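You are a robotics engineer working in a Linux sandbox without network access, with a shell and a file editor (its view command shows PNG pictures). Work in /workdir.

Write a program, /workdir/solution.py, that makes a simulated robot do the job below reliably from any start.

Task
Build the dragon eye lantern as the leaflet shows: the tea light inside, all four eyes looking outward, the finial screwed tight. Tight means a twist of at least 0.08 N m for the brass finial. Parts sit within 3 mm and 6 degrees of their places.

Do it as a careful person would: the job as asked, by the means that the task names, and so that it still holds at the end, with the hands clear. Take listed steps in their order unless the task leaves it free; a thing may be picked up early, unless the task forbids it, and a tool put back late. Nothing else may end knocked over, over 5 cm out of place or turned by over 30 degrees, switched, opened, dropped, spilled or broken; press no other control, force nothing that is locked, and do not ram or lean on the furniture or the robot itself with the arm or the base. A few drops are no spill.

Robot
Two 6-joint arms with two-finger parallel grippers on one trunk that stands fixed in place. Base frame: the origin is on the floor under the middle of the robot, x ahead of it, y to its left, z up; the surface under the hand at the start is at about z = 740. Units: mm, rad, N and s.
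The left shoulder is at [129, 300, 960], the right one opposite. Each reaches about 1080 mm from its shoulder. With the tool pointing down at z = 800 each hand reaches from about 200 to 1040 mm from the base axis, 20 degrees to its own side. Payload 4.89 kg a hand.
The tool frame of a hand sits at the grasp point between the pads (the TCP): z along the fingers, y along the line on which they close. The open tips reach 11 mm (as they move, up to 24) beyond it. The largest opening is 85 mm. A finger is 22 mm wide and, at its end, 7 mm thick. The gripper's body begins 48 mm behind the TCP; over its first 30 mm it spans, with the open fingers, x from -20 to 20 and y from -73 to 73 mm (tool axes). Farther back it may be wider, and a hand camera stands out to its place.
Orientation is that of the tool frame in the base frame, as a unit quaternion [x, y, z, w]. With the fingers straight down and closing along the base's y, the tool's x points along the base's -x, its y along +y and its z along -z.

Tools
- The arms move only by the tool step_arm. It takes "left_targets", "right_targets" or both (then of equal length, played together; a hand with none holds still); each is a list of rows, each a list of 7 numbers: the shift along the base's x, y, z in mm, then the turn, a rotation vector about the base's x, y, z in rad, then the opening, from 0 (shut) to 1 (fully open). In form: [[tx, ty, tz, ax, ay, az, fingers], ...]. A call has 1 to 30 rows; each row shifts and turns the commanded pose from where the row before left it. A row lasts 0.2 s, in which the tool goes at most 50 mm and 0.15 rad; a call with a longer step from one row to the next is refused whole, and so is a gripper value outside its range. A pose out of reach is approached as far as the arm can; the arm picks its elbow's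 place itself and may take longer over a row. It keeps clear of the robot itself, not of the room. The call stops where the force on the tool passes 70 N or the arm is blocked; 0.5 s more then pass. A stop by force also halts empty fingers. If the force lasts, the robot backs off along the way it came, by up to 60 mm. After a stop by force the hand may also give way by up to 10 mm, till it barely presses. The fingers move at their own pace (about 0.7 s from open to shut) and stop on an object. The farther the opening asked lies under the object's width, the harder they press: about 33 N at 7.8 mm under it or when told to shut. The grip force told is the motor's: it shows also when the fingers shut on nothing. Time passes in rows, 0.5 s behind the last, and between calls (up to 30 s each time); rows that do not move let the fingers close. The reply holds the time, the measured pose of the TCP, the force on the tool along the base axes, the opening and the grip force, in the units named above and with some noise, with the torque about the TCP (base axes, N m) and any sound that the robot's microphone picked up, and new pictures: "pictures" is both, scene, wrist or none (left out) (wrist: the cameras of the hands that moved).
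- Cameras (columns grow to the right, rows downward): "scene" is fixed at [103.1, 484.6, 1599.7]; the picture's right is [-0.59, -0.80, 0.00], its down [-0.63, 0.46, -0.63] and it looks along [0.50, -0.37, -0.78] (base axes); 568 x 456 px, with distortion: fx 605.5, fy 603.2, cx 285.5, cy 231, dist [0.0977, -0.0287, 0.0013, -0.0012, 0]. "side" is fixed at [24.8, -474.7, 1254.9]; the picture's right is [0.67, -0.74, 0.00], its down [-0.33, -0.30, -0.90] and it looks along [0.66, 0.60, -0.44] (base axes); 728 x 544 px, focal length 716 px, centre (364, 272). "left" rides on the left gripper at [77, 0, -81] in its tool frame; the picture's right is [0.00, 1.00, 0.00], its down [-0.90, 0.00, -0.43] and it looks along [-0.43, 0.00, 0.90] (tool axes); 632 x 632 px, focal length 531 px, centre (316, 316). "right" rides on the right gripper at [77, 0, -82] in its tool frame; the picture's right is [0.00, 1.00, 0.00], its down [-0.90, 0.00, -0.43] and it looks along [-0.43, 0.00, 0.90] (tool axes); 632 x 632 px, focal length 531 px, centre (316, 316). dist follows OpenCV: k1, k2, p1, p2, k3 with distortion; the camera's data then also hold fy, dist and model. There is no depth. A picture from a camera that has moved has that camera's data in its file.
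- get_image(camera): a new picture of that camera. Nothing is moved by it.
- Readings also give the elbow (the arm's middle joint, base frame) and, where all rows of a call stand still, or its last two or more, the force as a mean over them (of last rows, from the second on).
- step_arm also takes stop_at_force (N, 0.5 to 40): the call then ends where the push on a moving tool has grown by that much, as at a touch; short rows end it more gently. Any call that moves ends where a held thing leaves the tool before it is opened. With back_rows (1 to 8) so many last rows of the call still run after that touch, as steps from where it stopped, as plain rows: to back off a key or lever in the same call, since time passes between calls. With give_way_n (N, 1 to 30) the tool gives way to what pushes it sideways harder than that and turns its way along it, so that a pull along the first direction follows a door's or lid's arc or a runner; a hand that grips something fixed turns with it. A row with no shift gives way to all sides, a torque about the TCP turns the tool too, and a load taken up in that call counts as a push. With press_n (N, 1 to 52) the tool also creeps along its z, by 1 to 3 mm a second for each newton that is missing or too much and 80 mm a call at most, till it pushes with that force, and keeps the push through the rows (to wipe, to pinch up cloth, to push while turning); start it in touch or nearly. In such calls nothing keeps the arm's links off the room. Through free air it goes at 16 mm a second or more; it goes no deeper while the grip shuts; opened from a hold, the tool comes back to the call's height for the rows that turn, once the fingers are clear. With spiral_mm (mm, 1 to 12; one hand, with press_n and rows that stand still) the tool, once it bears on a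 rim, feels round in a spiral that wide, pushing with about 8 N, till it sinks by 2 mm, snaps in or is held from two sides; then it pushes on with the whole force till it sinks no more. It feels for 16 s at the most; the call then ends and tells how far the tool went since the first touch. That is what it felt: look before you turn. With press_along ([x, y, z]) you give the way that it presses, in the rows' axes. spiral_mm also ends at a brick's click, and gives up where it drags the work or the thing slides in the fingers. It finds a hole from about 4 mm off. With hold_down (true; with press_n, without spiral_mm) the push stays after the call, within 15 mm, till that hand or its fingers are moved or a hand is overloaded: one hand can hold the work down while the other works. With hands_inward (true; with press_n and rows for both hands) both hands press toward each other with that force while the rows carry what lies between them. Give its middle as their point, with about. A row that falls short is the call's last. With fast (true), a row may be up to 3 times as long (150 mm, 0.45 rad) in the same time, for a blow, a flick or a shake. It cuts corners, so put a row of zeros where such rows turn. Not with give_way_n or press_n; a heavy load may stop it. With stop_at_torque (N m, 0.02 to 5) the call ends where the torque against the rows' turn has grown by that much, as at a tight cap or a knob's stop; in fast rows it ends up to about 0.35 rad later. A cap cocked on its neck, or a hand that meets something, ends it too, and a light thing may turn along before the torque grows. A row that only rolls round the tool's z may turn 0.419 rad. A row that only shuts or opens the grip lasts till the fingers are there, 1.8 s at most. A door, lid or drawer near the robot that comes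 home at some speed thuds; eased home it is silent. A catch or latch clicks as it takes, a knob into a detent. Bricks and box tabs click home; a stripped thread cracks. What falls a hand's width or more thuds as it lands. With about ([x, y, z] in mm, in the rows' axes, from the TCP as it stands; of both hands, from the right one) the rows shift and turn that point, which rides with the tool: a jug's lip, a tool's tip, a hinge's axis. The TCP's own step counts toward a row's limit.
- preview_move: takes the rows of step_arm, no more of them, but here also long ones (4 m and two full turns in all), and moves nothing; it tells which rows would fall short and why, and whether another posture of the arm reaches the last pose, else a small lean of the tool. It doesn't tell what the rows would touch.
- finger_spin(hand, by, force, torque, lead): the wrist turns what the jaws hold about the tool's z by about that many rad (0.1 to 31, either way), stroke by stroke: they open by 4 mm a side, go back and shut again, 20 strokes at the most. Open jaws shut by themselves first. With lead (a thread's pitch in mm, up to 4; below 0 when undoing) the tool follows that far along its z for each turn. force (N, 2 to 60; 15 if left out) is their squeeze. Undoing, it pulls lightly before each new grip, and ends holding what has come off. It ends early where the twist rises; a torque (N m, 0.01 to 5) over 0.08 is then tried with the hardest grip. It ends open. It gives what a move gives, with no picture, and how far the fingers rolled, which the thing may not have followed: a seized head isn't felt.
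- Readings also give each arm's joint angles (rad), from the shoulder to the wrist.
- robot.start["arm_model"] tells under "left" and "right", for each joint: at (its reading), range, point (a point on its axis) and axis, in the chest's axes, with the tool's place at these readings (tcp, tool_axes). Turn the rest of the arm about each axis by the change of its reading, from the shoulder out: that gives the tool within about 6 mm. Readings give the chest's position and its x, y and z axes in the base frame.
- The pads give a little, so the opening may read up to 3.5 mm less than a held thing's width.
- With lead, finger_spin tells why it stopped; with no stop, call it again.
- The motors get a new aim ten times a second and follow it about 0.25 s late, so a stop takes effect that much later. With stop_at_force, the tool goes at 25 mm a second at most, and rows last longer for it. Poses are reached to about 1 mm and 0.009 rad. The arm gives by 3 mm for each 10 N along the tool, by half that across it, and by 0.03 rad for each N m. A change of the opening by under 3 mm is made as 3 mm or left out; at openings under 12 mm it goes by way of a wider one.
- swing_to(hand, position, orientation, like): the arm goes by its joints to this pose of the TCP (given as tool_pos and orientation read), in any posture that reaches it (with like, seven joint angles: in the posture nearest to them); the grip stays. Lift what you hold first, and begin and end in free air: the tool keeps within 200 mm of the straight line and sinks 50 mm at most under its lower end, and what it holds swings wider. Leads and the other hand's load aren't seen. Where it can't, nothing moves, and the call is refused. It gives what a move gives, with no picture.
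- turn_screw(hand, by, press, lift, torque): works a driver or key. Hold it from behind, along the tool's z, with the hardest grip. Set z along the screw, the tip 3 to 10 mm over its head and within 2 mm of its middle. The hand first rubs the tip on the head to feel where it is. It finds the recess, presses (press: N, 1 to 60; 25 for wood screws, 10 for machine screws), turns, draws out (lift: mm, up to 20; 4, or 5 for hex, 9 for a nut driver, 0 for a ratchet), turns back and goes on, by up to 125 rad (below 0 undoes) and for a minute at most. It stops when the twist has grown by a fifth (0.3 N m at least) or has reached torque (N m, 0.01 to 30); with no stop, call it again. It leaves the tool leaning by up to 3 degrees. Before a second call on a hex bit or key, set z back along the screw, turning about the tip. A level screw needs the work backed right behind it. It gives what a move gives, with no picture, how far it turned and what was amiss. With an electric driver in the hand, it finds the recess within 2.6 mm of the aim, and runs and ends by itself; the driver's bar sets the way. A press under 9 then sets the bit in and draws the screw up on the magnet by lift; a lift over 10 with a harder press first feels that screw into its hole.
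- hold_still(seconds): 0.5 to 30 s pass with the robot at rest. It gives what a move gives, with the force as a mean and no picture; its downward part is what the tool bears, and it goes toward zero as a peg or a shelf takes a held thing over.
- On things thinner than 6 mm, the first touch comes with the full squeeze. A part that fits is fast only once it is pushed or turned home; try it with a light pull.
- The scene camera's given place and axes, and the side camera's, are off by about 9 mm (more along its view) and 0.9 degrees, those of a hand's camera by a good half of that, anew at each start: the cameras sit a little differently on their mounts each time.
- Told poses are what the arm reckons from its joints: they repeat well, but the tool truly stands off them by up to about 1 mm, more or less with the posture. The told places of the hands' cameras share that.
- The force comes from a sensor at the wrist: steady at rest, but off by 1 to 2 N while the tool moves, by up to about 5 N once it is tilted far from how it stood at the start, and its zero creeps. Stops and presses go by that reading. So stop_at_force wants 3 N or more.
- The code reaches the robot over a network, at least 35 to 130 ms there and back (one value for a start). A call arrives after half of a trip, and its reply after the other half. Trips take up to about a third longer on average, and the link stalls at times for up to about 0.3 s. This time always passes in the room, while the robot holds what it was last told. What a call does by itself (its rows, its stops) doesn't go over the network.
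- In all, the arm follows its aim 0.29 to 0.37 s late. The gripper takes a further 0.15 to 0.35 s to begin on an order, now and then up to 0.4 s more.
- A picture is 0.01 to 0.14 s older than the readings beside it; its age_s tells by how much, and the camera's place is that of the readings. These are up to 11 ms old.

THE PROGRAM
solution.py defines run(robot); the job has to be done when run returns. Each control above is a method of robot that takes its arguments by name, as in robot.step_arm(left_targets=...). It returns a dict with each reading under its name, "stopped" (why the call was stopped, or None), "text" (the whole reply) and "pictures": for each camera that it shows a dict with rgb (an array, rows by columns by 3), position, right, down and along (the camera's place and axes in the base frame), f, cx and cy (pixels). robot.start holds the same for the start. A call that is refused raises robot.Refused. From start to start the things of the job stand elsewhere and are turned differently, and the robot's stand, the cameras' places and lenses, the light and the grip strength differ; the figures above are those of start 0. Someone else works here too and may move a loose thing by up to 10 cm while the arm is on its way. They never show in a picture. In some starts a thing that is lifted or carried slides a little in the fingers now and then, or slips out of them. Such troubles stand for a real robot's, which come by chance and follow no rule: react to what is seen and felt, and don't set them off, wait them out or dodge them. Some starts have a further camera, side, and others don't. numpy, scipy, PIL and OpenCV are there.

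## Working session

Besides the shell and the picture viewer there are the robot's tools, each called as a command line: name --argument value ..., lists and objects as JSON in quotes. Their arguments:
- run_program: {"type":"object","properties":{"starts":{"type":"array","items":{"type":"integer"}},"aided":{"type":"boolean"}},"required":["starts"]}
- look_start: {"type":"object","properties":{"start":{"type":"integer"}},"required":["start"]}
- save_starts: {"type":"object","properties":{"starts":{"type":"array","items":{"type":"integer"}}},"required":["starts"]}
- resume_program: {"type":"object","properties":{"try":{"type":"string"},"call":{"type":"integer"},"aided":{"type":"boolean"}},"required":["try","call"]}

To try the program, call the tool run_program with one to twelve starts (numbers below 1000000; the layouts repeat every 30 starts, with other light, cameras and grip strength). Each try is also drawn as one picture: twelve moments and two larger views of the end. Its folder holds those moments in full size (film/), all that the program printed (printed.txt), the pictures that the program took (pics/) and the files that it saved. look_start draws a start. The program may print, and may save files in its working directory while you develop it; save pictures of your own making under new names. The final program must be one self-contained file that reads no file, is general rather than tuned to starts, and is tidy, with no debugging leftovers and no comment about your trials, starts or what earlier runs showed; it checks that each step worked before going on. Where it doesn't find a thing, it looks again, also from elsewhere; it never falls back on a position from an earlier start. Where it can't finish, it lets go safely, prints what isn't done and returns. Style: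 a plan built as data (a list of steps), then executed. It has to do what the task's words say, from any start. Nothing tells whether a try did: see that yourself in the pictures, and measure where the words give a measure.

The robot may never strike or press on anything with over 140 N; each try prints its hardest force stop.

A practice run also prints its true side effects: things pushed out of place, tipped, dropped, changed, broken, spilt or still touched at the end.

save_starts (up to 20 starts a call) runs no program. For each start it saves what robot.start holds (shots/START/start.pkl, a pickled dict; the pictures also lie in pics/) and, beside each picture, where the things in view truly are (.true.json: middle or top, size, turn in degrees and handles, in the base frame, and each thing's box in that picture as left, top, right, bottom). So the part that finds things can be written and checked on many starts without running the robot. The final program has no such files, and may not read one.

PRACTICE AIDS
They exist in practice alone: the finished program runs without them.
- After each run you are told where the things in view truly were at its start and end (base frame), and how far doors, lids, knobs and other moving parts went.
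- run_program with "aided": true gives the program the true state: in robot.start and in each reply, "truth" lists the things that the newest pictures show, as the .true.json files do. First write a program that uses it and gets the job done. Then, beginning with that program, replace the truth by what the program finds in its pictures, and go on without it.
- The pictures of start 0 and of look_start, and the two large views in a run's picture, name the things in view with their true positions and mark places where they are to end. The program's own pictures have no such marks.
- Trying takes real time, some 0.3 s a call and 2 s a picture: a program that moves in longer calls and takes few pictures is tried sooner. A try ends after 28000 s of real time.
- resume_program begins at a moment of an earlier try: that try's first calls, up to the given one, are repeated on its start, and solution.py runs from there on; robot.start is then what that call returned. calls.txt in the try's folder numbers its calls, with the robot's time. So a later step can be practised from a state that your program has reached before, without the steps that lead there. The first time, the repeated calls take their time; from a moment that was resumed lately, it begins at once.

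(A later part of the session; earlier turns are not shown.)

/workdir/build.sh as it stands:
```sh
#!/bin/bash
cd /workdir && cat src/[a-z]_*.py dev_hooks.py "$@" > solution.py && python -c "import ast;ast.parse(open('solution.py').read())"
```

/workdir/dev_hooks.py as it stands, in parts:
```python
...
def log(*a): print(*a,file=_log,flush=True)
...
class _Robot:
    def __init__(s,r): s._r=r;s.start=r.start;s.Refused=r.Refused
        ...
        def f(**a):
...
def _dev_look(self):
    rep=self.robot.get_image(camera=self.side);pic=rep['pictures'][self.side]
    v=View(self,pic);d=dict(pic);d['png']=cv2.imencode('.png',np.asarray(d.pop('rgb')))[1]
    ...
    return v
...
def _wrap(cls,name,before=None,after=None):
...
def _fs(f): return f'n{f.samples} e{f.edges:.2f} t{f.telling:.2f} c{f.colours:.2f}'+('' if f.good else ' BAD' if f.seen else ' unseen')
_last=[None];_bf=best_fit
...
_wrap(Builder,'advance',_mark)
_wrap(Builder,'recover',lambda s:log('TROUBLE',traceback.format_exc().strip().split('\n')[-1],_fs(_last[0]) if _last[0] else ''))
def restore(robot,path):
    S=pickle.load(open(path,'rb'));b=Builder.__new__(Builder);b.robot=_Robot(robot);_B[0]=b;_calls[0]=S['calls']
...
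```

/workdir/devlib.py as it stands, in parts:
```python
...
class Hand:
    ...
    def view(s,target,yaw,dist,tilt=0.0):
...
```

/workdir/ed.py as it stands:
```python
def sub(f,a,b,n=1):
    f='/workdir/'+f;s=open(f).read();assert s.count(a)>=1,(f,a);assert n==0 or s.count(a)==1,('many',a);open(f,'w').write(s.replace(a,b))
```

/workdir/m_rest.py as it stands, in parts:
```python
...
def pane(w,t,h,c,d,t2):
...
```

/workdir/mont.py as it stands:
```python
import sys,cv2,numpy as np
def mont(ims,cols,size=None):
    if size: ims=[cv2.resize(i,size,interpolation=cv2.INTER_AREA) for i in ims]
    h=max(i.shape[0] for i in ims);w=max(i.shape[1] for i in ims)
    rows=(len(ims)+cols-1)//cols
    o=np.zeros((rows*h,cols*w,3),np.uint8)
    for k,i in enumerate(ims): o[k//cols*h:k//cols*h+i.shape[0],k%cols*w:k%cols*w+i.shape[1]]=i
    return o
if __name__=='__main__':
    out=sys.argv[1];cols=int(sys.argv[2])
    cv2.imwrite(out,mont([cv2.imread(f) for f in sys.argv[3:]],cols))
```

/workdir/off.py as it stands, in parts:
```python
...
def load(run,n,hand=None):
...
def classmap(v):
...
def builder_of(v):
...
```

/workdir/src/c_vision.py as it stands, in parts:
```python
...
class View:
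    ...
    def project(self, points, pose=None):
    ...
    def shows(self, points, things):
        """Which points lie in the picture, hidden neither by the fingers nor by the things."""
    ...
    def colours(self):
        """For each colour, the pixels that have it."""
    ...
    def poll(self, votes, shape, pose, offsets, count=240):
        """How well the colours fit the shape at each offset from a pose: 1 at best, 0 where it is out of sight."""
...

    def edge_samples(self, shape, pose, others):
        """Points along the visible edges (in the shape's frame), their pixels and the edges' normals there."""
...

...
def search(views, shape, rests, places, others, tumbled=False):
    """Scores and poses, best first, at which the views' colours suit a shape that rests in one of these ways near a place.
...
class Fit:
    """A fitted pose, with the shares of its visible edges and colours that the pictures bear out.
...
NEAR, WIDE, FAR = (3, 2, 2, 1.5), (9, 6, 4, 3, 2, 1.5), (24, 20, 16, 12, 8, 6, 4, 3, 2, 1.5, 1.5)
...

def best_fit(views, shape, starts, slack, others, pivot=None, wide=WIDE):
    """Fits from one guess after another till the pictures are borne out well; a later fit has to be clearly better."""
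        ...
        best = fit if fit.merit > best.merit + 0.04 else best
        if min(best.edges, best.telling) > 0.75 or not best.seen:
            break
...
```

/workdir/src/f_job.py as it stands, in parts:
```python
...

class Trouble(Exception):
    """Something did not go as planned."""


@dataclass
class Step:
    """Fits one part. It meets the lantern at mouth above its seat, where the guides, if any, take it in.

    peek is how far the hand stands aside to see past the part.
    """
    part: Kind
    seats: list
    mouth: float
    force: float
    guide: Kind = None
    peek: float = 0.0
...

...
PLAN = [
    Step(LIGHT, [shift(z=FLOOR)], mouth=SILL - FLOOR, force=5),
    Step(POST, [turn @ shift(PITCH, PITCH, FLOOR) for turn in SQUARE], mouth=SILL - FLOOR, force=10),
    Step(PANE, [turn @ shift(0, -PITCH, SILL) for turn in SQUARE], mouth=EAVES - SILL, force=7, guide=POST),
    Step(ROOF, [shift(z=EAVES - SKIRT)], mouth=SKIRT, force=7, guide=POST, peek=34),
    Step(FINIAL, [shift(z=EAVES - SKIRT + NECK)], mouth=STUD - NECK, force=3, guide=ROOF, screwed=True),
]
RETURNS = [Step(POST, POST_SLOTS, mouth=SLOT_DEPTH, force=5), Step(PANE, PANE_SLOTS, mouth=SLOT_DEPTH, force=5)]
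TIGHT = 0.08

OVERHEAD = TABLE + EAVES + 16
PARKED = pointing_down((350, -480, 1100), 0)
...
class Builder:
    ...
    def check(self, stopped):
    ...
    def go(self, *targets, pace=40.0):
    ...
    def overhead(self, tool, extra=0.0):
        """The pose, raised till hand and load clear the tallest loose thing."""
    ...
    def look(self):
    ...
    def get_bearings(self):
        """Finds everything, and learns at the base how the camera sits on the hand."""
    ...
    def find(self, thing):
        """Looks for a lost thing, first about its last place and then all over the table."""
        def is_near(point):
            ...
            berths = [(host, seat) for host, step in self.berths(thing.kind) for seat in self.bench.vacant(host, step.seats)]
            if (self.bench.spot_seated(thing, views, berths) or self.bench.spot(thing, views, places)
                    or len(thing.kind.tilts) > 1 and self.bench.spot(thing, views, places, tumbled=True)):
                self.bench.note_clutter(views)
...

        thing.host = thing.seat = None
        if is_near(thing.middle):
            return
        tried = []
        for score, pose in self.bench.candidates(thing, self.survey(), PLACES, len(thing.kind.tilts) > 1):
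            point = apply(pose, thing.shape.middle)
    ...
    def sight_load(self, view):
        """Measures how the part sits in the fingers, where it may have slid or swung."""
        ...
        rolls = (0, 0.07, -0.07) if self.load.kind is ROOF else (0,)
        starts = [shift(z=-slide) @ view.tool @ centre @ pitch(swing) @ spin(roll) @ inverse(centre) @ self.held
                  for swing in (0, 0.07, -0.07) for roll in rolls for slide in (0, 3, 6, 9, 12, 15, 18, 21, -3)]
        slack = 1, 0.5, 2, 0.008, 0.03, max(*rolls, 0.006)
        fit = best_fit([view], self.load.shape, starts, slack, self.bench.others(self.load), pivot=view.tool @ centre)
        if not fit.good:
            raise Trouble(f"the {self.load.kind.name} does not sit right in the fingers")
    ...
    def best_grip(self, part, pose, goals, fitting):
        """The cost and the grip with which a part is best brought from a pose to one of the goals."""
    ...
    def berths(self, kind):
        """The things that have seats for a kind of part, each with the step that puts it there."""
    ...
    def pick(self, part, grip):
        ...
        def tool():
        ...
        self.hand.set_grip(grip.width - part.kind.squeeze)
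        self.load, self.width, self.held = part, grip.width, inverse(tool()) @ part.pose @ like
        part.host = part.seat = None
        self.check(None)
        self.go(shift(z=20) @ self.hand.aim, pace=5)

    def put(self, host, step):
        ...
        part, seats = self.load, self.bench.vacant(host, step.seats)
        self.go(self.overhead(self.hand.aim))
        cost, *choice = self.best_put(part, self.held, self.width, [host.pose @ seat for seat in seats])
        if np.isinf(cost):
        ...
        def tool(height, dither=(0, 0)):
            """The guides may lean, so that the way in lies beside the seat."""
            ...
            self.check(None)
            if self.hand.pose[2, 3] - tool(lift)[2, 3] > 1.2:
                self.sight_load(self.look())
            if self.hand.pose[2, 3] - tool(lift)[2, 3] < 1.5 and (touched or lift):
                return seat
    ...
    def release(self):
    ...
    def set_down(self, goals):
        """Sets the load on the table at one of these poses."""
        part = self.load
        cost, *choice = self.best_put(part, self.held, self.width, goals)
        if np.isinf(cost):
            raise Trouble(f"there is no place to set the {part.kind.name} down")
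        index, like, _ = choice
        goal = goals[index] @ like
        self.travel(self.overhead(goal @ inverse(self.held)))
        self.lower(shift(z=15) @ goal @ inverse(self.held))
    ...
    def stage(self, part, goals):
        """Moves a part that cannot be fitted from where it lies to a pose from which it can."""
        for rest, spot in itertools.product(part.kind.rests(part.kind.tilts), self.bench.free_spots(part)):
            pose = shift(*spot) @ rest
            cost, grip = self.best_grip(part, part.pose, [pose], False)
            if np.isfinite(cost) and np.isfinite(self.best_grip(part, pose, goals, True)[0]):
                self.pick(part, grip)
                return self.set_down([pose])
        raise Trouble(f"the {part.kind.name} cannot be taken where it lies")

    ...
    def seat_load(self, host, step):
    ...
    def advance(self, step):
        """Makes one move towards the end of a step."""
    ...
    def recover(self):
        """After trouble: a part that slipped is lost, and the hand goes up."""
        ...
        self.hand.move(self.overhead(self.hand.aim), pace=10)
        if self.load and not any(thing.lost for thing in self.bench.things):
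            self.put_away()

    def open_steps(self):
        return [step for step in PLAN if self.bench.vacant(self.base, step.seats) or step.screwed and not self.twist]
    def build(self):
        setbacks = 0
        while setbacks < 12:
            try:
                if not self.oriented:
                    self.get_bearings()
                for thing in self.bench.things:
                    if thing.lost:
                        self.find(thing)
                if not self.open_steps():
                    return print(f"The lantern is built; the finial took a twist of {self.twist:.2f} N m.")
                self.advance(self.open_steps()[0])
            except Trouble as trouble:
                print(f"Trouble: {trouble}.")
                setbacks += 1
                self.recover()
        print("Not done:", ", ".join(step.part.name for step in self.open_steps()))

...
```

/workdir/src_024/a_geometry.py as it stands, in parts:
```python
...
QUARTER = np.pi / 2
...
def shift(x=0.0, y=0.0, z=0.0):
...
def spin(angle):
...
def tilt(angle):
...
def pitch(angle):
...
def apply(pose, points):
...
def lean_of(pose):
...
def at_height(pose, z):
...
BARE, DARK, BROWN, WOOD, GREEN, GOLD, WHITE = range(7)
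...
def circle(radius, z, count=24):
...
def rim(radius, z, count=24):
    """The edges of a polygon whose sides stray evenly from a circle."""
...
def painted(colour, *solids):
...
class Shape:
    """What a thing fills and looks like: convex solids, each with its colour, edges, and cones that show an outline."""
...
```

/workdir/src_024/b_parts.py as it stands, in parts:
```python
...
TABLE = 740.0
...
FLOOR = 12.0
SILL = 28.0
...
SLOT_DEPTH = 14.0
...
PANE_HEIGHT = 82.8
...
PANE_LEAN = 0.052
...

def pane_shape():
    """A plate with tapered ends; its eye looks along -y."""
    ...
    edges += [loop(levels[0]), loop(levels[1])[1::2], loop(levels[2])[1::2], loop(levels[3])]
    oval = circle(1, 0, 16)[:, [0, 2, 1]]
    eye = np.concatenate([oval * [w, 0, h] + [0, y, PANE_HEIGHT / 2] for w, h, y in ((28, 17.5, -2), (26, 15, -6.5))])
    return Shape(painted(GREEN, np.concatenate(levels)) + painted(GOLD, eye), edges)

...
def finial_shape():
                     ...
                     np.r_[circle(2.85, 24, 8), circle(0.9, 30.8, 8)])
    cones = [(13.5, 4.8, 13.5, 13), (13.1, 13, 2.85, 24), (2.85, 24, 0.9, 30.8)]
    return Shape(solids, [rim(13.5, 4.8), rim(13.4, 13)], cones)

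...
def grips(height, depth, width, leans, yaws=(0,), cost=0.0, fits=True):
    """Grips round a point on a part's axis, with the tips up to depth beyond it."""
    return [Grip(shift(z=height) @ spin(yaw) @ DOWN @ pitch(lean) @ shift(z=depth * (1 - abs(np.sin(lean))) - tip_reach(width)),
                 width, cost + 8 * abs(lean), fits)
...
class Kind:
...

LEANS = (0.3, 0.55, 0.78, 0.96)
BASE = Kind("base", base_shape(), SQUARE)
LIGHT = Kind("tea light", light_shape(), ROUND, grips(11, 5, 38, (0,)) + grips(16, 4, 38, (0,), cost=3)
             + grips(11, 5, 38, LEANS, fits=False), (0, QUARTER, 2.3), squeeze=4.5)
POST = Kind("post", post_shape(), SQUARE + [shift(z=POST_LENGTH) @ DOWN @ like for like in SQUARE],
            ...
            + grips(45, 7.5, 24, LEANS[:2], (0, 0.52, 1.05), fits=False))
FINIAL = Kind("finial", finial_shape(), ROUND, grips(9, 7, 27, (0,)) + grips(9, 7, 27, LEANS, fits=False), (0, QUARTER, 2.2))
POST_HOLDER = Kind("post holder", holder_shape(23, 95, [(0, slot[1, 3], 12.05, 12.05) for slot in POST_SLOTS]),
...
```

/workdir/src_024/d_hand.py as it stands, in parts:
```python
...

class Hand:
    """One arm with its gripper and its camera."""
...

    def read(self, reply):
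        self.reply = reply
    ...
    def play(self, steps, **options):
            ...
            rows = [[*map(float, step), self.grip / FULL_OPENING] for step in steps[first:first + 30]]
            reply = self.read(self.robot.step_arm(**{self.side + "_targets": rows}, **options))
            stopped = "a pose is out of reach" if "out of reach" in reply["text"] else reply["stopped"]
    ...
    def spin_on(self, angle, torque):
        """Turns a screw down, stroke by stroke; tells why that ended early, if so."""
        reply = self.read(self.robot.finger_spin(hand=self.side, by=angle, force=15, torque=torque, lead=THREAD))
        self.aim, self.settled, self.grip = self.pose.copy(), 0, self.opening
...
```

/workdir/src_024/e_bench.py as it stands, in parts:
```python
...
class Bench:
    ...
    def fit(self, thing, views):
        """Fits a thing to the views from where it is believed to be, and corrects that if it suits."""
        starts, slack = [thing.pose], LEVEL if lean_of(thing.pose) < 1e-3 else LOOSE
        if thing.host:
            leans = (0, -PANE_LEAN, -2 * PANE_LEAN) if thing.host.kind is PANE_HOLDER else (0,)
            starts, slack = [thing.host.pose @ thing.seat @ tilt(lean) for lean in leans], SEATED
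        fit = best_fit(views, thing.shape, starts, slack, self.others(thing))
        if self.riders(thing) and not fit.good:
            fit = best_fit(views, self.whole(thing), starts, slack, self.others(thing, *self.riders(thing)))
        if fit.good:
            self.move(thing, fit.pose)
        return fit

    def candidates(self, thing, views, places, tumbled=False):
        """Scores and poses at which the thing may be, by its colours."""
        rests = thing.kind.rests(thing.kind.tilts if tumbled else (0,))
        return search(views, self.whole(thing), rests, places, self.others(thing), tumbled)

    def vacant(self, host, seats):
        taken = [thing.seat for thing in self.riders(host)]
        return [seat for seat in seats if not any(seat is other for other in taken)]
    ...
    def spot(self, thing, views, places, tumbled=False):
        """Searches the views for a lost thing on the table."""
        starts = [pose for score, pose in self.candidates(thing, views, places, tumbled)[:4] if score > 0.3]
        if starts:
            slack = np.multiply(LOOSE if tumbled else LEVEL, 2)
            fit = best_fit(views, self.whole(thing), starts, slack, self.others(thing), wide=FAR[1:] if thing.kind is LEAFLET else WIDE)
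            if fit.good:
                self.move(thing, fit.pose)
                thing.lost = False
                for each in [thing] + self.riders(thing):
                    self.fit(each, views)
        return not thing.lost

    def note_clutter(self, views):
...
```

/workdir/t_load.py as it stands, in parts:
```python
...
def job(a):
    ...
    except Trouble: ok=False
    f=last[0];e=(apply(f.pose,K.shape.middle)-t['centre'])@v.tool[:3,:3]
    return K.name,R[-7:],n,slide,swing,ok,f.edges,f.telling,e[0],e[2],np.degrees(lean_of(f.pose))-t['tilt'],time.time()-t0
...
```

View /workdir/v/a.png

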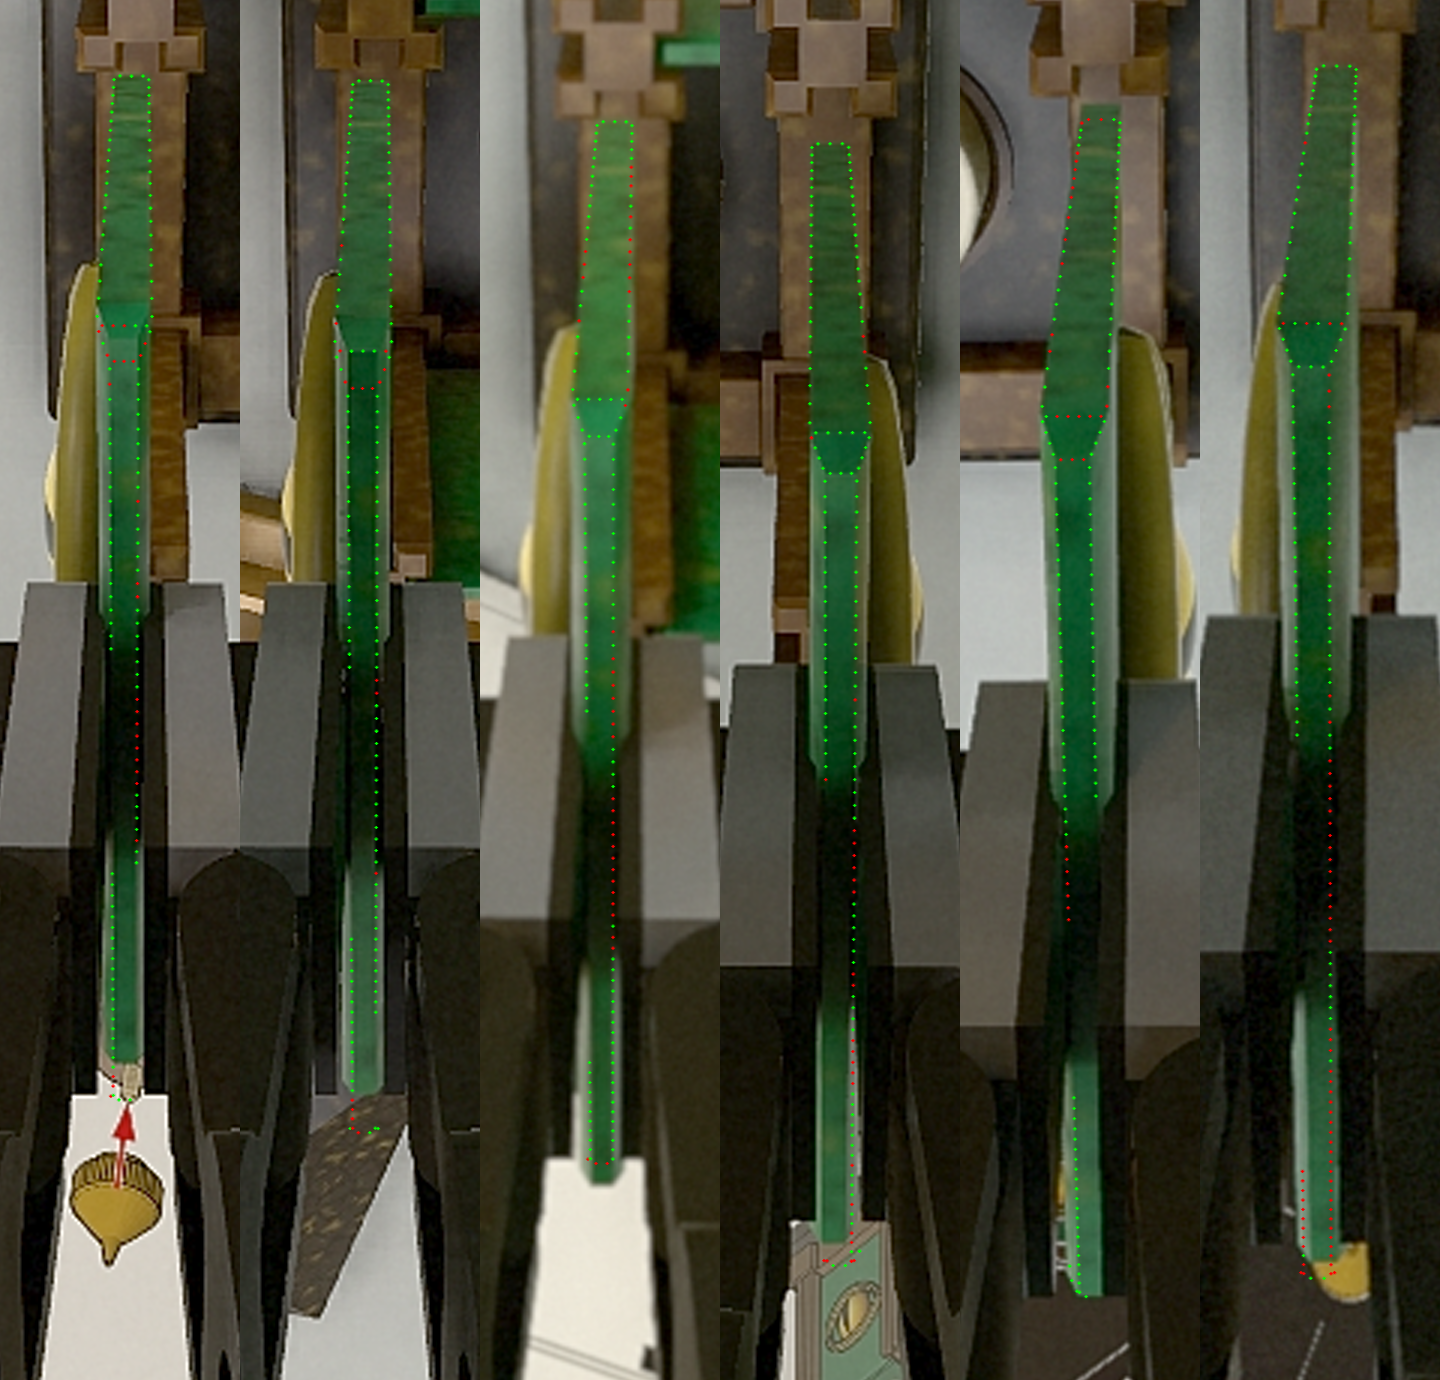

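```bash
cd /workdir && python - <<'E'
from ed import sub
sub('src/f_job.py','''        starts = [shift(z=-slide) @ view.tool @ centre @ pitch(swing) @ spin(roll) @ inverse(centre) @ self.held
                  for swing in (0, 0.07, -0.07) for roll in rolls for slide in (0, 3, 6, 9, 12, 15, 18, 21, -3)]
        slack = 1, 0.5, 2, 0.008, 0.03, max(*rolls, 0.006)
        fit = best_fit([view], self.load.shape, starts, slack, self.bench.others(self.load), pivot=view.tool @ centre)
''','''        slack = 0.8, 0.5, 2, 0.008, 0.012, max(*rolls, 0.006)
        for swings in (0,), (0, 0.05, -0.05, 0.1, -0.1, 0.2, -0.2):
            starts = [shift(z=-slide) @ view.tool @ centre @ pitch(swing) @ spin(roll) @ inverse(centre) @ self.held
                      for swing in swings for roll in rolls for slide in sorted(np.arange(-3, 22, 1.5), key=abs)]
            fit = best_fit([view], self.load.shape, starts, slack, self.bench.others(self.load), view.tool @ centre, enough=0.85)
            if fit.good and fit.telling > 0.5:
                break
''')
sub('src/c_vision.py','pivot=None, wide=WIDE):','pivot=None, wide=WIDE, enough=0.75):')
sub('src/c_vision.py','best.telling) > 0.75 or','best.telling) > enough or')
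sub('t_load.py',"e=(apply(f.pose,K.shape.middle)-t['centre'])@v.tool[:3,:3]","e=(apply(f.pose,K.shape.middle)-t['centre'])@v.tool[:3,:3]")
E
export OMP_NUM_THREADS=1; python t_load.py 024 pane,post,roof,light,finial
```

```text
finial (0, 0) 8 edges min/med 0.52 0.83 tell 0.55 0.8 med err [-0.09 -0.09  0.29] sd [ 0.39  2.81 39.9 ] t 1.0
    ('_start5', 115) False [   0.52    0.55    0.03   -8.46 -120.33    4.08]
pane (0, 0) 35 edges min/med 0.57 0.82 tell 0.5 0.8 med err [-0.09 -0.04  0.22] sd [ 0.77  0.96 29.83] t 0.8
    ('_start5', 42) True [ 0.85  0.82  0.29 -2.44  0.29  0.83]
    ('_start6', 36) True [ 0.8   0.66 -0.09 -2.66 -0.92  0.82]
    ('_start6', 40) True [ 0.79  0.66 -1.65  1.15  0.09  0.8 ]
    ('_start8', 69) True [ 1.    1.    1.61 -0.53  0.51  0.04]
    ('_start9', 82) True [   0.99    0.99    0.98   -1.11 -178.87    0.04]
    ('_start9', 86) True [ 0.94  0.89  1.25 -2.3   0.09  0.13]
post (0, 0) 32 edges min/med 0.72 0.85 tell 0.62 0.8 med err [0.22 0.2  0.18] sd [0.69 0.65 0.43] t 0.8
    ('_start1', 17) True [ 0.82  0.73  1.08 -2.39 -0.67  1.08]
roof (0, 0) 10 edges min/med 0.65 0.73 tell 0.67 0.75 med err [-0.07  0.47  0.2 ] sd [0.43 0.4  0.3 ] t 3.5
tea light (0, 0) 8 edges min/med 0.68 0.86 tell 0.64 0.84 med err [-0.43 -0.25  0.19] sd [0.29 0.52 0.26] t 0.4
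```

```bash
cd /workdir && python - <<'E'
from ed import sub
# parts
sub('src/b_parts.py','''    cones = [(13.5, 4.8, 13.5, 13), (13.1, 13, 2.85, 24), (2.85, 24, 0.9, 30.8)]
    return Shape(solids, [rim(13.5, 4.8), rim(13.4, 13)], cones)''','''    cones = [(8.7, 0, 8.7, 4.8), (13.5, 4.8, 13.5, 13), (13.1, 13, 2.85, 24), (2.85, 24, 0.9, 30.8)]
    return Shape(solids, [rim(3.2, 0, 12), rim(8.7, 0), rim(13.5, 4.8), rim(13.4, 13)], cones)''')
sub('src/b_parts.py','depth * (1 - abs(np.sin(lean)))','depth * (1 - 0.6 * abs(np.sin(lean)))')
sub('src/b_parts.py','''LEANS = (0.3, 0.55, 0.78, 0.96)
''','''LEANS = (0.3, 0.55, 0.78, 0.96)
ANY_LEAN = (*LEANS, 1.25, QUARTER, 1.9)
''')
sub('src/b_parts.py','grips(11, 5, 38, LEANS, fits=False)','grips(11, 9, 38, ANY_LEAN, fits=False)')
sub('src/b_parts.py','grips(9, 7, 27, LEANS, fits=False), (0, QUARTER, 2.2))','grips(9, 7, 27, ANY_LEAN, fits=False), (0, 0.79, QUARTER, 2.2))')
# bench
sub('src/e_bench.py','''        starts, slack = [thing.pose], LEVEL if lean_of(thing.pose) < 1e-3 else LOOSE
        if thing.host:
            leans = (0, -PANE_LEAN, -2 * PANE_LEAN) if thing.host.kind is PANE_HOLDER else (0,)
            starts, slack = [thing.host.pose @ thing.seat @ tilt(lean) for lean in leans], SEATED
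''','''        starts, slack = [thing.pose], LEVEL if lean_of(thing.pose) < 1e-3 else LOOSE
        if thing.host:
            leans = (0, -PANE_LEAN, PANE_LEAN, -2 * PANE_LEAN, 2 * PANE_LEAN) if thing.host.kind is PANE_HOLDER else (0,)
            starts, slack = [thing.host.pose @ thing.seat @ tilt(lean) for lean in leans], SEATED
''')
sub('src/e_bench.py','''        if fit.good:
            self.move(thing, fit.pose)
        return fit
''','''        if fit.good:
            self.move(thing, fit.pose)
        return fit

    def faces_away(self, pane, views):
        """Whether the pictures show the eye on the other side of a pane."""
        votes = [view.votes(pane.shape, self.others(pane)) for view in views]
        believed, turned = (sum(view.poll(vote, pane.shape, pose, np.zeros((1, 3)))[0] for view, vote in zip(views, votes))
                            for pose in (pane.pose, pane.pose @ spin(np.pi)))
        return turned > believed
''')
E
cat > t.py <<'E'
exec(open('off.py').read())
# facing margins
def margin(b,pane,views):
    votes=[v.votes(pane.shape,b.bench.others(pane)) for v in views]
    s=[sum(v.poll(vt,pane.shape,p,np.zeros((1,3)))[0] for v,vt in zip(views,votes)) for p in (pane.pose,pane.pose@spin(np.pi))]
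    return s[0]-s[1]
import re
for R in sorted(glob.glob('/workdir/runs/024_*')):
    v=load(R,11);b=builder_of(v);h=v.hand
    views=[load(R,n,h) for n in range(6)]
    out=[margin(b,t,views) for t in b.bench.things if t.kind is PANE]
    L=open(R+'/log.txt').read().split('\n');pick=[];seated=[]
    for i,l in enumerate(L):
        if l.startswith('PICK pane'):
            n=int(re.search(r'look (\d+)','\n'.join(L[i:i+4])).group(1));v=load(R,n);b=builder_of(v)
            t=min([t for t in b.bench.things if t.kind is PANE and not t.lost],key=lambda t:np.linalg.norm((t.middle-v.tool[:3,3])[:2]));b.bench.fit(t,[v]);pick.append(margin(b,t,[v]))
        if l.startswith('  grip 12 '):
            m=re.search(r'look (\d+)','\n'.join(L[i:i+3]))
            if m:
                v=load(R,int(m.group(1)));b=builder_of(v)
                t=min([t for t in b.bench.things if t.kind is PANE and not t.lost],key=lambda t:np.linalg.norm((t.middle-v.tool[:3,3])[:2]));b.bench.fit(t,[v]);seated.append(margin(b,t,[v]))
    print(R[-7:],np.array(out),np.array(pick),np.array(seated))
E
python t.py; python - <<'E'
import json,glob
import numpy as np
for d in sorted(glob.glob('/workdir/shots/*')):
    T={}
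    for f in glob.glob(d+'/pics/*.true.json'):
        J=json.load(open(f));J=J if isinstance(J,list) else J.get('things',J)
        for t in J:
            if t['name'] in('eye pane','pane holder'): T[t['name'],tuple(t['centre'])]=t['yaw']
    if np.ptp(list(T.values()))>2: print(d,T)
print(len(glob.glob('/workdir/shots/*')))
E
```

```text
_start0 [ 0.   -0.    0.01  0.31] [-0.08  0.07 -0.12 -0.05] [-0.02  0.    0.    0.  ]
_start1 [ 0.01  0.04 -0.03  0.03] [0.06 0.04 0.02 0.09] [ 0.    0.   -0.01  0.  ]
start10 [ 0.    0.    0.   -0.02] [-0.06 -0.1   0.08  0.07] [ 0.   -0.02  0.    0.  ]
_start5 [-0.01 -0.   -0.01 -0.12] [-0.05 -0.09  0.04 -0.02] [-0.01  0.    0.    0.  ]
_start6 [ 0.01 -0.08 -0.02  0.16] [ 0.04 -0.09  0.02  0.03 -0.01] [ 0.   -0.01  0.    0.01  0.  ]
_start7 [ 0.06  0.03 -0.01  0.15] [-0.04 -0.08  0.04 -0.03] [ 0.   -0.02  0.    0.  ]
_start8 [0.  0.  0.  0.1] [-0.09  0.09 -0.05  0.47  0.05  0.07] [0.01 0.   0.  ]
_start9 [-0.01  0.   -0.04  0.08] [-0.12 -0.11 -0.15  0.44 -0.1  -0.06  0.  ] [-0.01  0.    0.  ]
30
```

```bash
cd /workdir && cat > t.py <<'E'
exec(open('off.py').read())
ims=[];im2=[]
for R,n in (('024_start8',46),('024_start8',47),('024_start0',53),('024_start6',48),('024_start9',37),('024_start5',42),('024_start7',40),('024_start10',50)):
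    v=load('/workdir/runs/'+R,n)
    im=(255*(v.image[...,::-1]/255)**.7).astype(np.uint8)
    c=v.project(apply(v.tool,[[0,0,0]]))[0].astype(int)
    f=lambda im:cv2.resize(im[130:420,c[0]-50:c[0]+50],None,fx=2,fy=2,interpolation=cv2.INTER_NEAREST)
    ims.append(f(im));im2.append(f(classmap(v)))
cv2.imwrite('v/a.png',np.vstack([np.hstack(ims),np.hstack(im2)]))
E
python t.py
```

```text
(no output)
```

View /workdir/v/a.png

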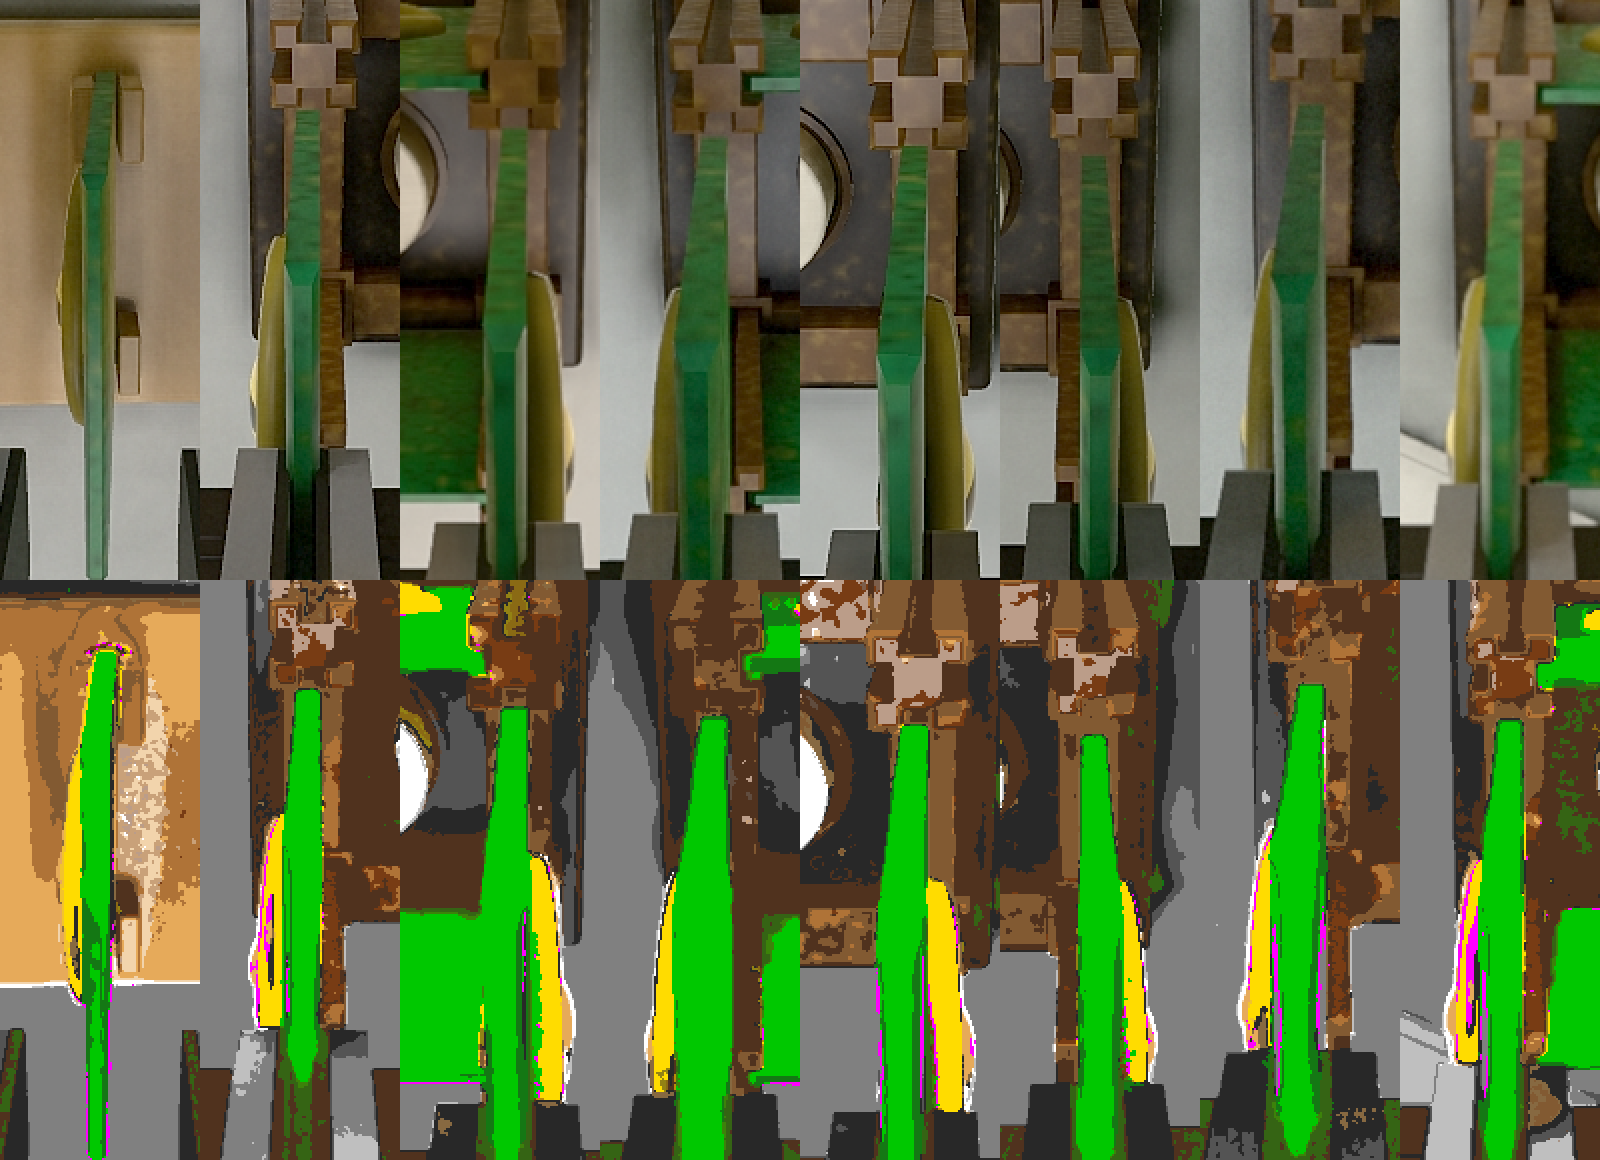

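```bash
cd /workdir && python - <<'E'
from ed import sub
s=open('src/e_bench.py').read();i=s.index('    def faces_away');j=s.index('    def candidates');open('src/e_bench.py','w').write(s[:i]+s[j:])
sub('src/e_bench.py','(0, -PANE_LEAN, PANE_LEAN, -2 * PANE_LEAN, 2 * PANE_LEAN)','(0, -PANE_LEAN, -2 * PANE_LEAN)')
sub('src/b_parts.py','''def pane_shape():''','''def eye_ring(half_width, half_height, depth):
    return circle(1, 0, 16)[:, [0, 2, 1]] * [half_width, 0, half_height] + [0, -depth, PANE_HEIGHT / 2]


def pane_shape():''')
sub('src/b_parts.py','''    oval = circle(1, 0, 16)[:, [0, 2, 1]]
    eye = np.concatenate([oval * [w, 0, h] + [0, y, PANE_HEIGHT / 2] for w, h, y in ((28, 17.5, -2), (26, 15, -6.5))])
    return Shape(painted(GREEN, np.concatenate(levels)) + painted(GOLD, eye), edges)''','''    return Shape(painted(GREEN, np.concatenate(levels)) + painted(GOLD, np.r_[eye_ring(28, 17.5, 2), eye_ring(26, 15, 6.5)]), edges)''')
sub('src/c_vision.py','''    def edge_samples(''','''    def eye_votes(self, pose):
        """By how many its golden points outnumber the others, of the ring round the eye of a pane at this pose."""
        points = apply(pose, np.r_[eye_ring(26, 15, 4.5), eye_ring(26, 15, 5.5)])
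        x, y = self.project(points[self.shows(points, [(Shape(PANE.shape.solids[:1]), pose, 0.3)])]).round().astype(int).T
        return 2 * self.colours[GOLD, y, x].sum() - len(x)

    def edge_samples(''')
E
cat > t.py <<'E'
exec(open('off.py').read())
for R in sorted(glob.glob('/workdir/runs/024_*')+glob.glob('/workdir/runs/01[67]_*')):
    out=[];prev=None
    for f in sorted(glob.glob(R+'/v_*')):
        d=pickle.load(open(f,'rb'));S=d['state']
        if S['load'] is None: prev=None;continue
        if prev is None and S['things'][S['load']][0]=='pane':
            prev=1;v=load(R,int(f[-8:-5]));b=builder_of(v);b.sight_load(v);out.append((int(v.eye_votes(b.load.pose)),int(v.eye_votes(b.load.pose@spin(np.pi)))))
    print(R[-7:],out)
E
python t.py
```

```text
_start2 [(6, -10)]
_start3 [(-2, -13), (1, -16), (6, -14)]
_start4 []
_start2 [(14, -11), (-1, -18), (4, -11), (0, -18)]
_start3 [(2, -13), (3, -16), (12, -13), (-3, -14)]
_start4 [(8, -13), (2, -18), (6, -13), (5, -18)]
_start0 [(12, -15), (3, -18), (10, -12), (4, -14)]
_start1 [(8, -11), (-5, -18), (5, -18), (4, -9)]
start10 [(4, -14), (4, -14), (4, -16), (0, -16)]
_start5 [(4, -16), (4, -16), (0, -9), (5, -16)]
_start6 [(1, -16), (6, -9), (-1, -18), (0, -16), (0, -16)]
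_start7 [(2, -16), (6, -12), (-3, -16), (10, -13)]
_start8 [(10, -16), (6, -18), (0, -32), (6, -14), (6, -16)]
_start9 [(12, -11), (0, -32), (8, -11), (-1, -16), (3, -18)]
```

```bash
cd /workdir && python - <<'E'
from ed import sub
f='src/f_job.py'
sub(f,'''    """Fits one part. It meets the lantern at mouth above its seat, where the guides, if any, take it in.

    peek is how far the hand stands aside to see past the part.
    """
    part: Kind
    seats: list
    mouth: float
    force: float
''','''    """Fits parts of one kind. Each meets the lantern at mouth above its seat, where the guides, if any, take it in.

    It is in when it meets force within play of its seat. peek is how far the hand stands aside to see past the part.
    """
    part: Kind
    seats: list
    mouth: float
    force: float
    play: float
''')
sub(f,'mouth=SILL - FLOOR, force=5),','mouth=SILL - FLOOR, force=5, play=2),')
sub(f,'mouth=SILL - FLOOR, force=10),','mouth=SILL - FLOOR, force=10, play=5),')
sub(f,'force=7, guide=POST),','force=7, play=10, guide=POST),')
sub(f,'force=7, guide=POST, peek','force=7, play=3, guide=POST, peek')
sub(f,'force=3, guide=ROOF','force=3, play=1.5, guide=ROOF')
sub(f,'mouth=SLOT_DEPTH, force=5), Step(PANE, PANE_SLOTS, mouth=SLOT_DEPTH, force=5)]','mouth=SLOT_DEPTH, force=5, play=5), Step(PANE, PANE_SLOTS, mouth=SLOT_DEPTH, force=5, play=6)]')
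sub(f,'''            if self.hand.pose[2, 3] - tool(lift)[2, 3] > 1.2:
                self.sight_load(self.look())
            if self.hand.pose[2, 3] - tool(lift)[2, 3] < 1.5 and (touched or lift):''','''            if self.hand.pose[2, 3] - tool(lift)[2, 3] > step.play:
                self.sight_load(self.look())
            if self.hand.pose[2, 3] - tool(lift)[2, 3] < step.play and (touched or lift):''')
sub(f,'''        self.go(self.overhead(self.hand.aim))
        cost, *choice''','''        cost, *choice''')
sub(f,'''        self.load, self.width, self.held = part, grip.width, inverse(tool()) @ part.pose @ like
        part.host = part.seat = None
        self.check(None)
        self.go(shift(z=20) @ self.hand.aim, pace=5)
''','''        astray = (inverse(self.hand.pose) @ tool())[:3, 3] * (1, 0, 1)
        self.load, self.width, self.held = part, grip.width, shift(*astray) @ inverse(tool()) @ part.pose @ like
        part.host = part.seat = None
        self.check(None)
        self.go(shift(z=20) @ self.hand.aim, pace=5)
        self.go(self.overhead(self.hand.aim))
        view = self.look()
        self.sight_load(view)
        if part.kind is PANE and view.eye_votes(part.pose @ spin(np.pi)) > view.eye_votes(part.pose):
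            self.held = self.held @ spin(np.pi)
''')
sub(f,'''        """Moves a part that cannot be fitted from where it lies to a pose from which it can."""
        for rest, spot in itertools.product(part.kind.rests(part.kind.tilts), self.bench.free_spots(part)):
            pose = shift(*spot) @ rest
            cost, grip = self.best_grip(part, part.pose, [pose], False)
            if np.isfinite(cost) and np.isfinite(self.best_grip(part, pose, goals, True)[0]):
                self.pick(part, grip)
                return self.set_down([pose])
''','''        """Moves a part that cannot be fitted from where it lies to a pose from which it can, or else to a more upright one."""
        poses = [shift(*spot) @ rest for rest in part.kind.rests(part.kind.tilts) for spot in self.bench.free_spots(part)]
        ready = (pose for pose in poses if np.isfinite(self.best_grip(part, pose, goals, True)[0]))
        for pose in itertools.chain(ready, (pose for pose in poses if lean_of(pose) < lean_of(part.pose) - 0.4)):
            cost, grip = self.best_grip(part, part.pose, [pose], False)
            if np.isfinite(cost):
                self.pick(part, grip)
                return self.set_down([pose])
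''')
sub(f,'''            if (self.bench.spot_seated(thing, views, berths) or self.bench.spot(thing, views, places)
                    or len(thing.kind.tilts) > 1 and self.bench.spot(thing, views, places, tumbled=True)):''','''            if self.bench.spot_seated(thing, views, berths) or self.bench.spot(thing, views, places, tumbled):''')
sub(f,'''        thing.host = thing.seat = None
        if is_near''','''        thing.host = thing.seat = None
        tumbled = bool(thing.kind.grips)
        if is_near''')
sub(f,'PLACES, len(thing.kind.tilts) > 1):','PLACES, tumbled):')
sub(f,'''        setbacks = 0
        while setbacks < 12:
            try:
                if not self.oriented:
                    self.get_bearings()
                for thing in self.bench.things:
                    if thing.lost:
                        self.find(thing)
                if not self.open_steps():
                    return print(f"The lantern is built; the finial took a twist of {self.twist:.2f} N m.")
                self.advance(self.open_steps()[0])
            except Trouble as trouble:
                print(f"Trouble: {trouble}.")
                setbacks += 1
                self.recover()
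        print(''','''        for setbacks in range(PATIENCE):
            try:
                if setbacks:
                    self.recover()
                if not self.oriented:
                    self.get_bearings()
                for thing in self.bench.things:
                    if thing.lost:
                        self.find(thing)
                while self.open_steps():
                    self.advance(self.open_steps()[0])
                return print(f"The lantern is built; the finial took a twist of {self.twist:.2f} N m.")
            except Trouble as trouble:
                print(f"Trouble: {trouble}.")
        self.give_up()
        print(''')
sub(f,'''    def open_steps(self):''','''    def give_up(self):
        """Lets go of the load in a proper place or, failing that, on whatever lies below."""
        for action in self.recover, self.put_away:
            with contextlib.suppress(Trouble):
                action()
        if self.load:
            self.hand.feel([(at_height(self.hand.aim, TABLE), 4)], 4)
            with contextlib.suppress(Trouble):
                self.release()

    def open_steps(self):''')
sub(f,'''        part = self.load
        for host, step in self.berths(part.kind)[1:]:
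            with contextlib.suppress(Trouble):
                return self.seat_load(host, step)
        if self.load:
            self.set_down([shift(*spot) @ rest for spot in self.bench.free_spots(part) for rest in part.kind.rests((0,))])
''','''        for host, step in self.berths(self.load.kind)[1:] if self.load else ():
            with contextlib.suppress(Trouble):
                return self.seat_load(host, step)
        if self.load:
            self.check(None)
            self.set_down([shift(*spot) @ rest for spot in self.bench.free_spots(self.load) for rest in self.load.kind.rests((0,))])
''')
sub(f,'''        if self.load and not any(thing.lost''','''        if not any(thing.lost''')
sub(f,'TIGHT = 0.08\n','TIGHT = 0.08\nPATIENCE = 20\n')
sub('src/e_bench.py','''        """Searches the views for a lost thing on the table."""
        starts = [pose for score, pose in self.candidates(thing, views, places, tumbled)[:4] if score > 0.3]
        if starts:
            slack = np.multiply(LOOSE if tumbled else LEVEL, 2)
            fit = best_fit(views, self.whole(thing), starts, slack, self.others(thing), wide=FAR[1:] if thing.kind is LEAFLET else WIDE)
            if fit.good:
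                self.move(thing, fit.pose)
                thing.lost = False
                for each in [thing] + self.riders(thing):
                    self.fit(each, views)
        return not thing.lost
''','''        """Searches the views for a lost thing that stands on the table or, if it may have, has tumbled."""
        best = Fit(thing.pose)
        for loose, slack in [(False, LEVEL), (True, LOOSE)][:1 + tumbled]:
            starts = [pose for score, pose in self.candidates(thing, views, places, loose)[:4] if score > 0.3]
            if starts and best.edges < 0.8:
                fit = best_fit(views, self.whole(thing), starts, np.multiply(slack, 2), self.others(thing),
                               wide=FAR[1:] if thing.kind is LEAFLET else WIDE)
                best = fit if fit.good and fit.merit > best.merit + 0.08 else best
        if best.good:
            self.move(thing, best.pose)
            thing.lost = False
            for each in [thing] + self.riders(thing):
                self.fit(each, views)
        return not thing.lost
''')
sub('src/d_hand.py','''class Hand:''','''class Trouble(Exception):
    """Something did not go as planned."""


class Hand:''')
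sub(f,'''class Trouble(Exception):
    """Something did not go as planned."""


''','')
sub('src/d_hand.py','''    def read(self, reply):''','''    def call(self, control, **arguments):
        try:
            return getattr(self.robot, control)(**arguments)
        except self.robot.Refused as refusal:
            raise Trouble(f"{control} was refused: {refusal}") from refusal

    def read(self, reply):''')
sub('src/d_hand.py','self.robot.step_arm(**{','self.call("step_arm", **{')
sub('src/d_hand.py','self.robot.finger_spin(hand','self.call("finger_spin", hand')
sub('src/d_hand.py','self.robot.get_image(camera','self.call("get_image", camera')
sub('dev_hooks.py',"_wrap(Builder,'recover',lambda s:log('TROUBLE',traceback.format_exc().strip().split('\\n')[-1],_fs(_last[0]) if _last[0] else ''))","Trouble.__init__=lambda s,m:(Exception.__init__(s,m),log('TROUBLE',m,_fs(_last[0]) if _last[0] else ''))[0]")
E
./build.sh && sed -n '/def pick/,/def release/p' src/f_job.py | head -5
```

```text
    def pick(self, part, grip):
        _, like, opening = self.best_pick(part, part.pose, grip)

        def tool():
            return off_table(part.pose @ like @ grip.tool, grip.width)
```

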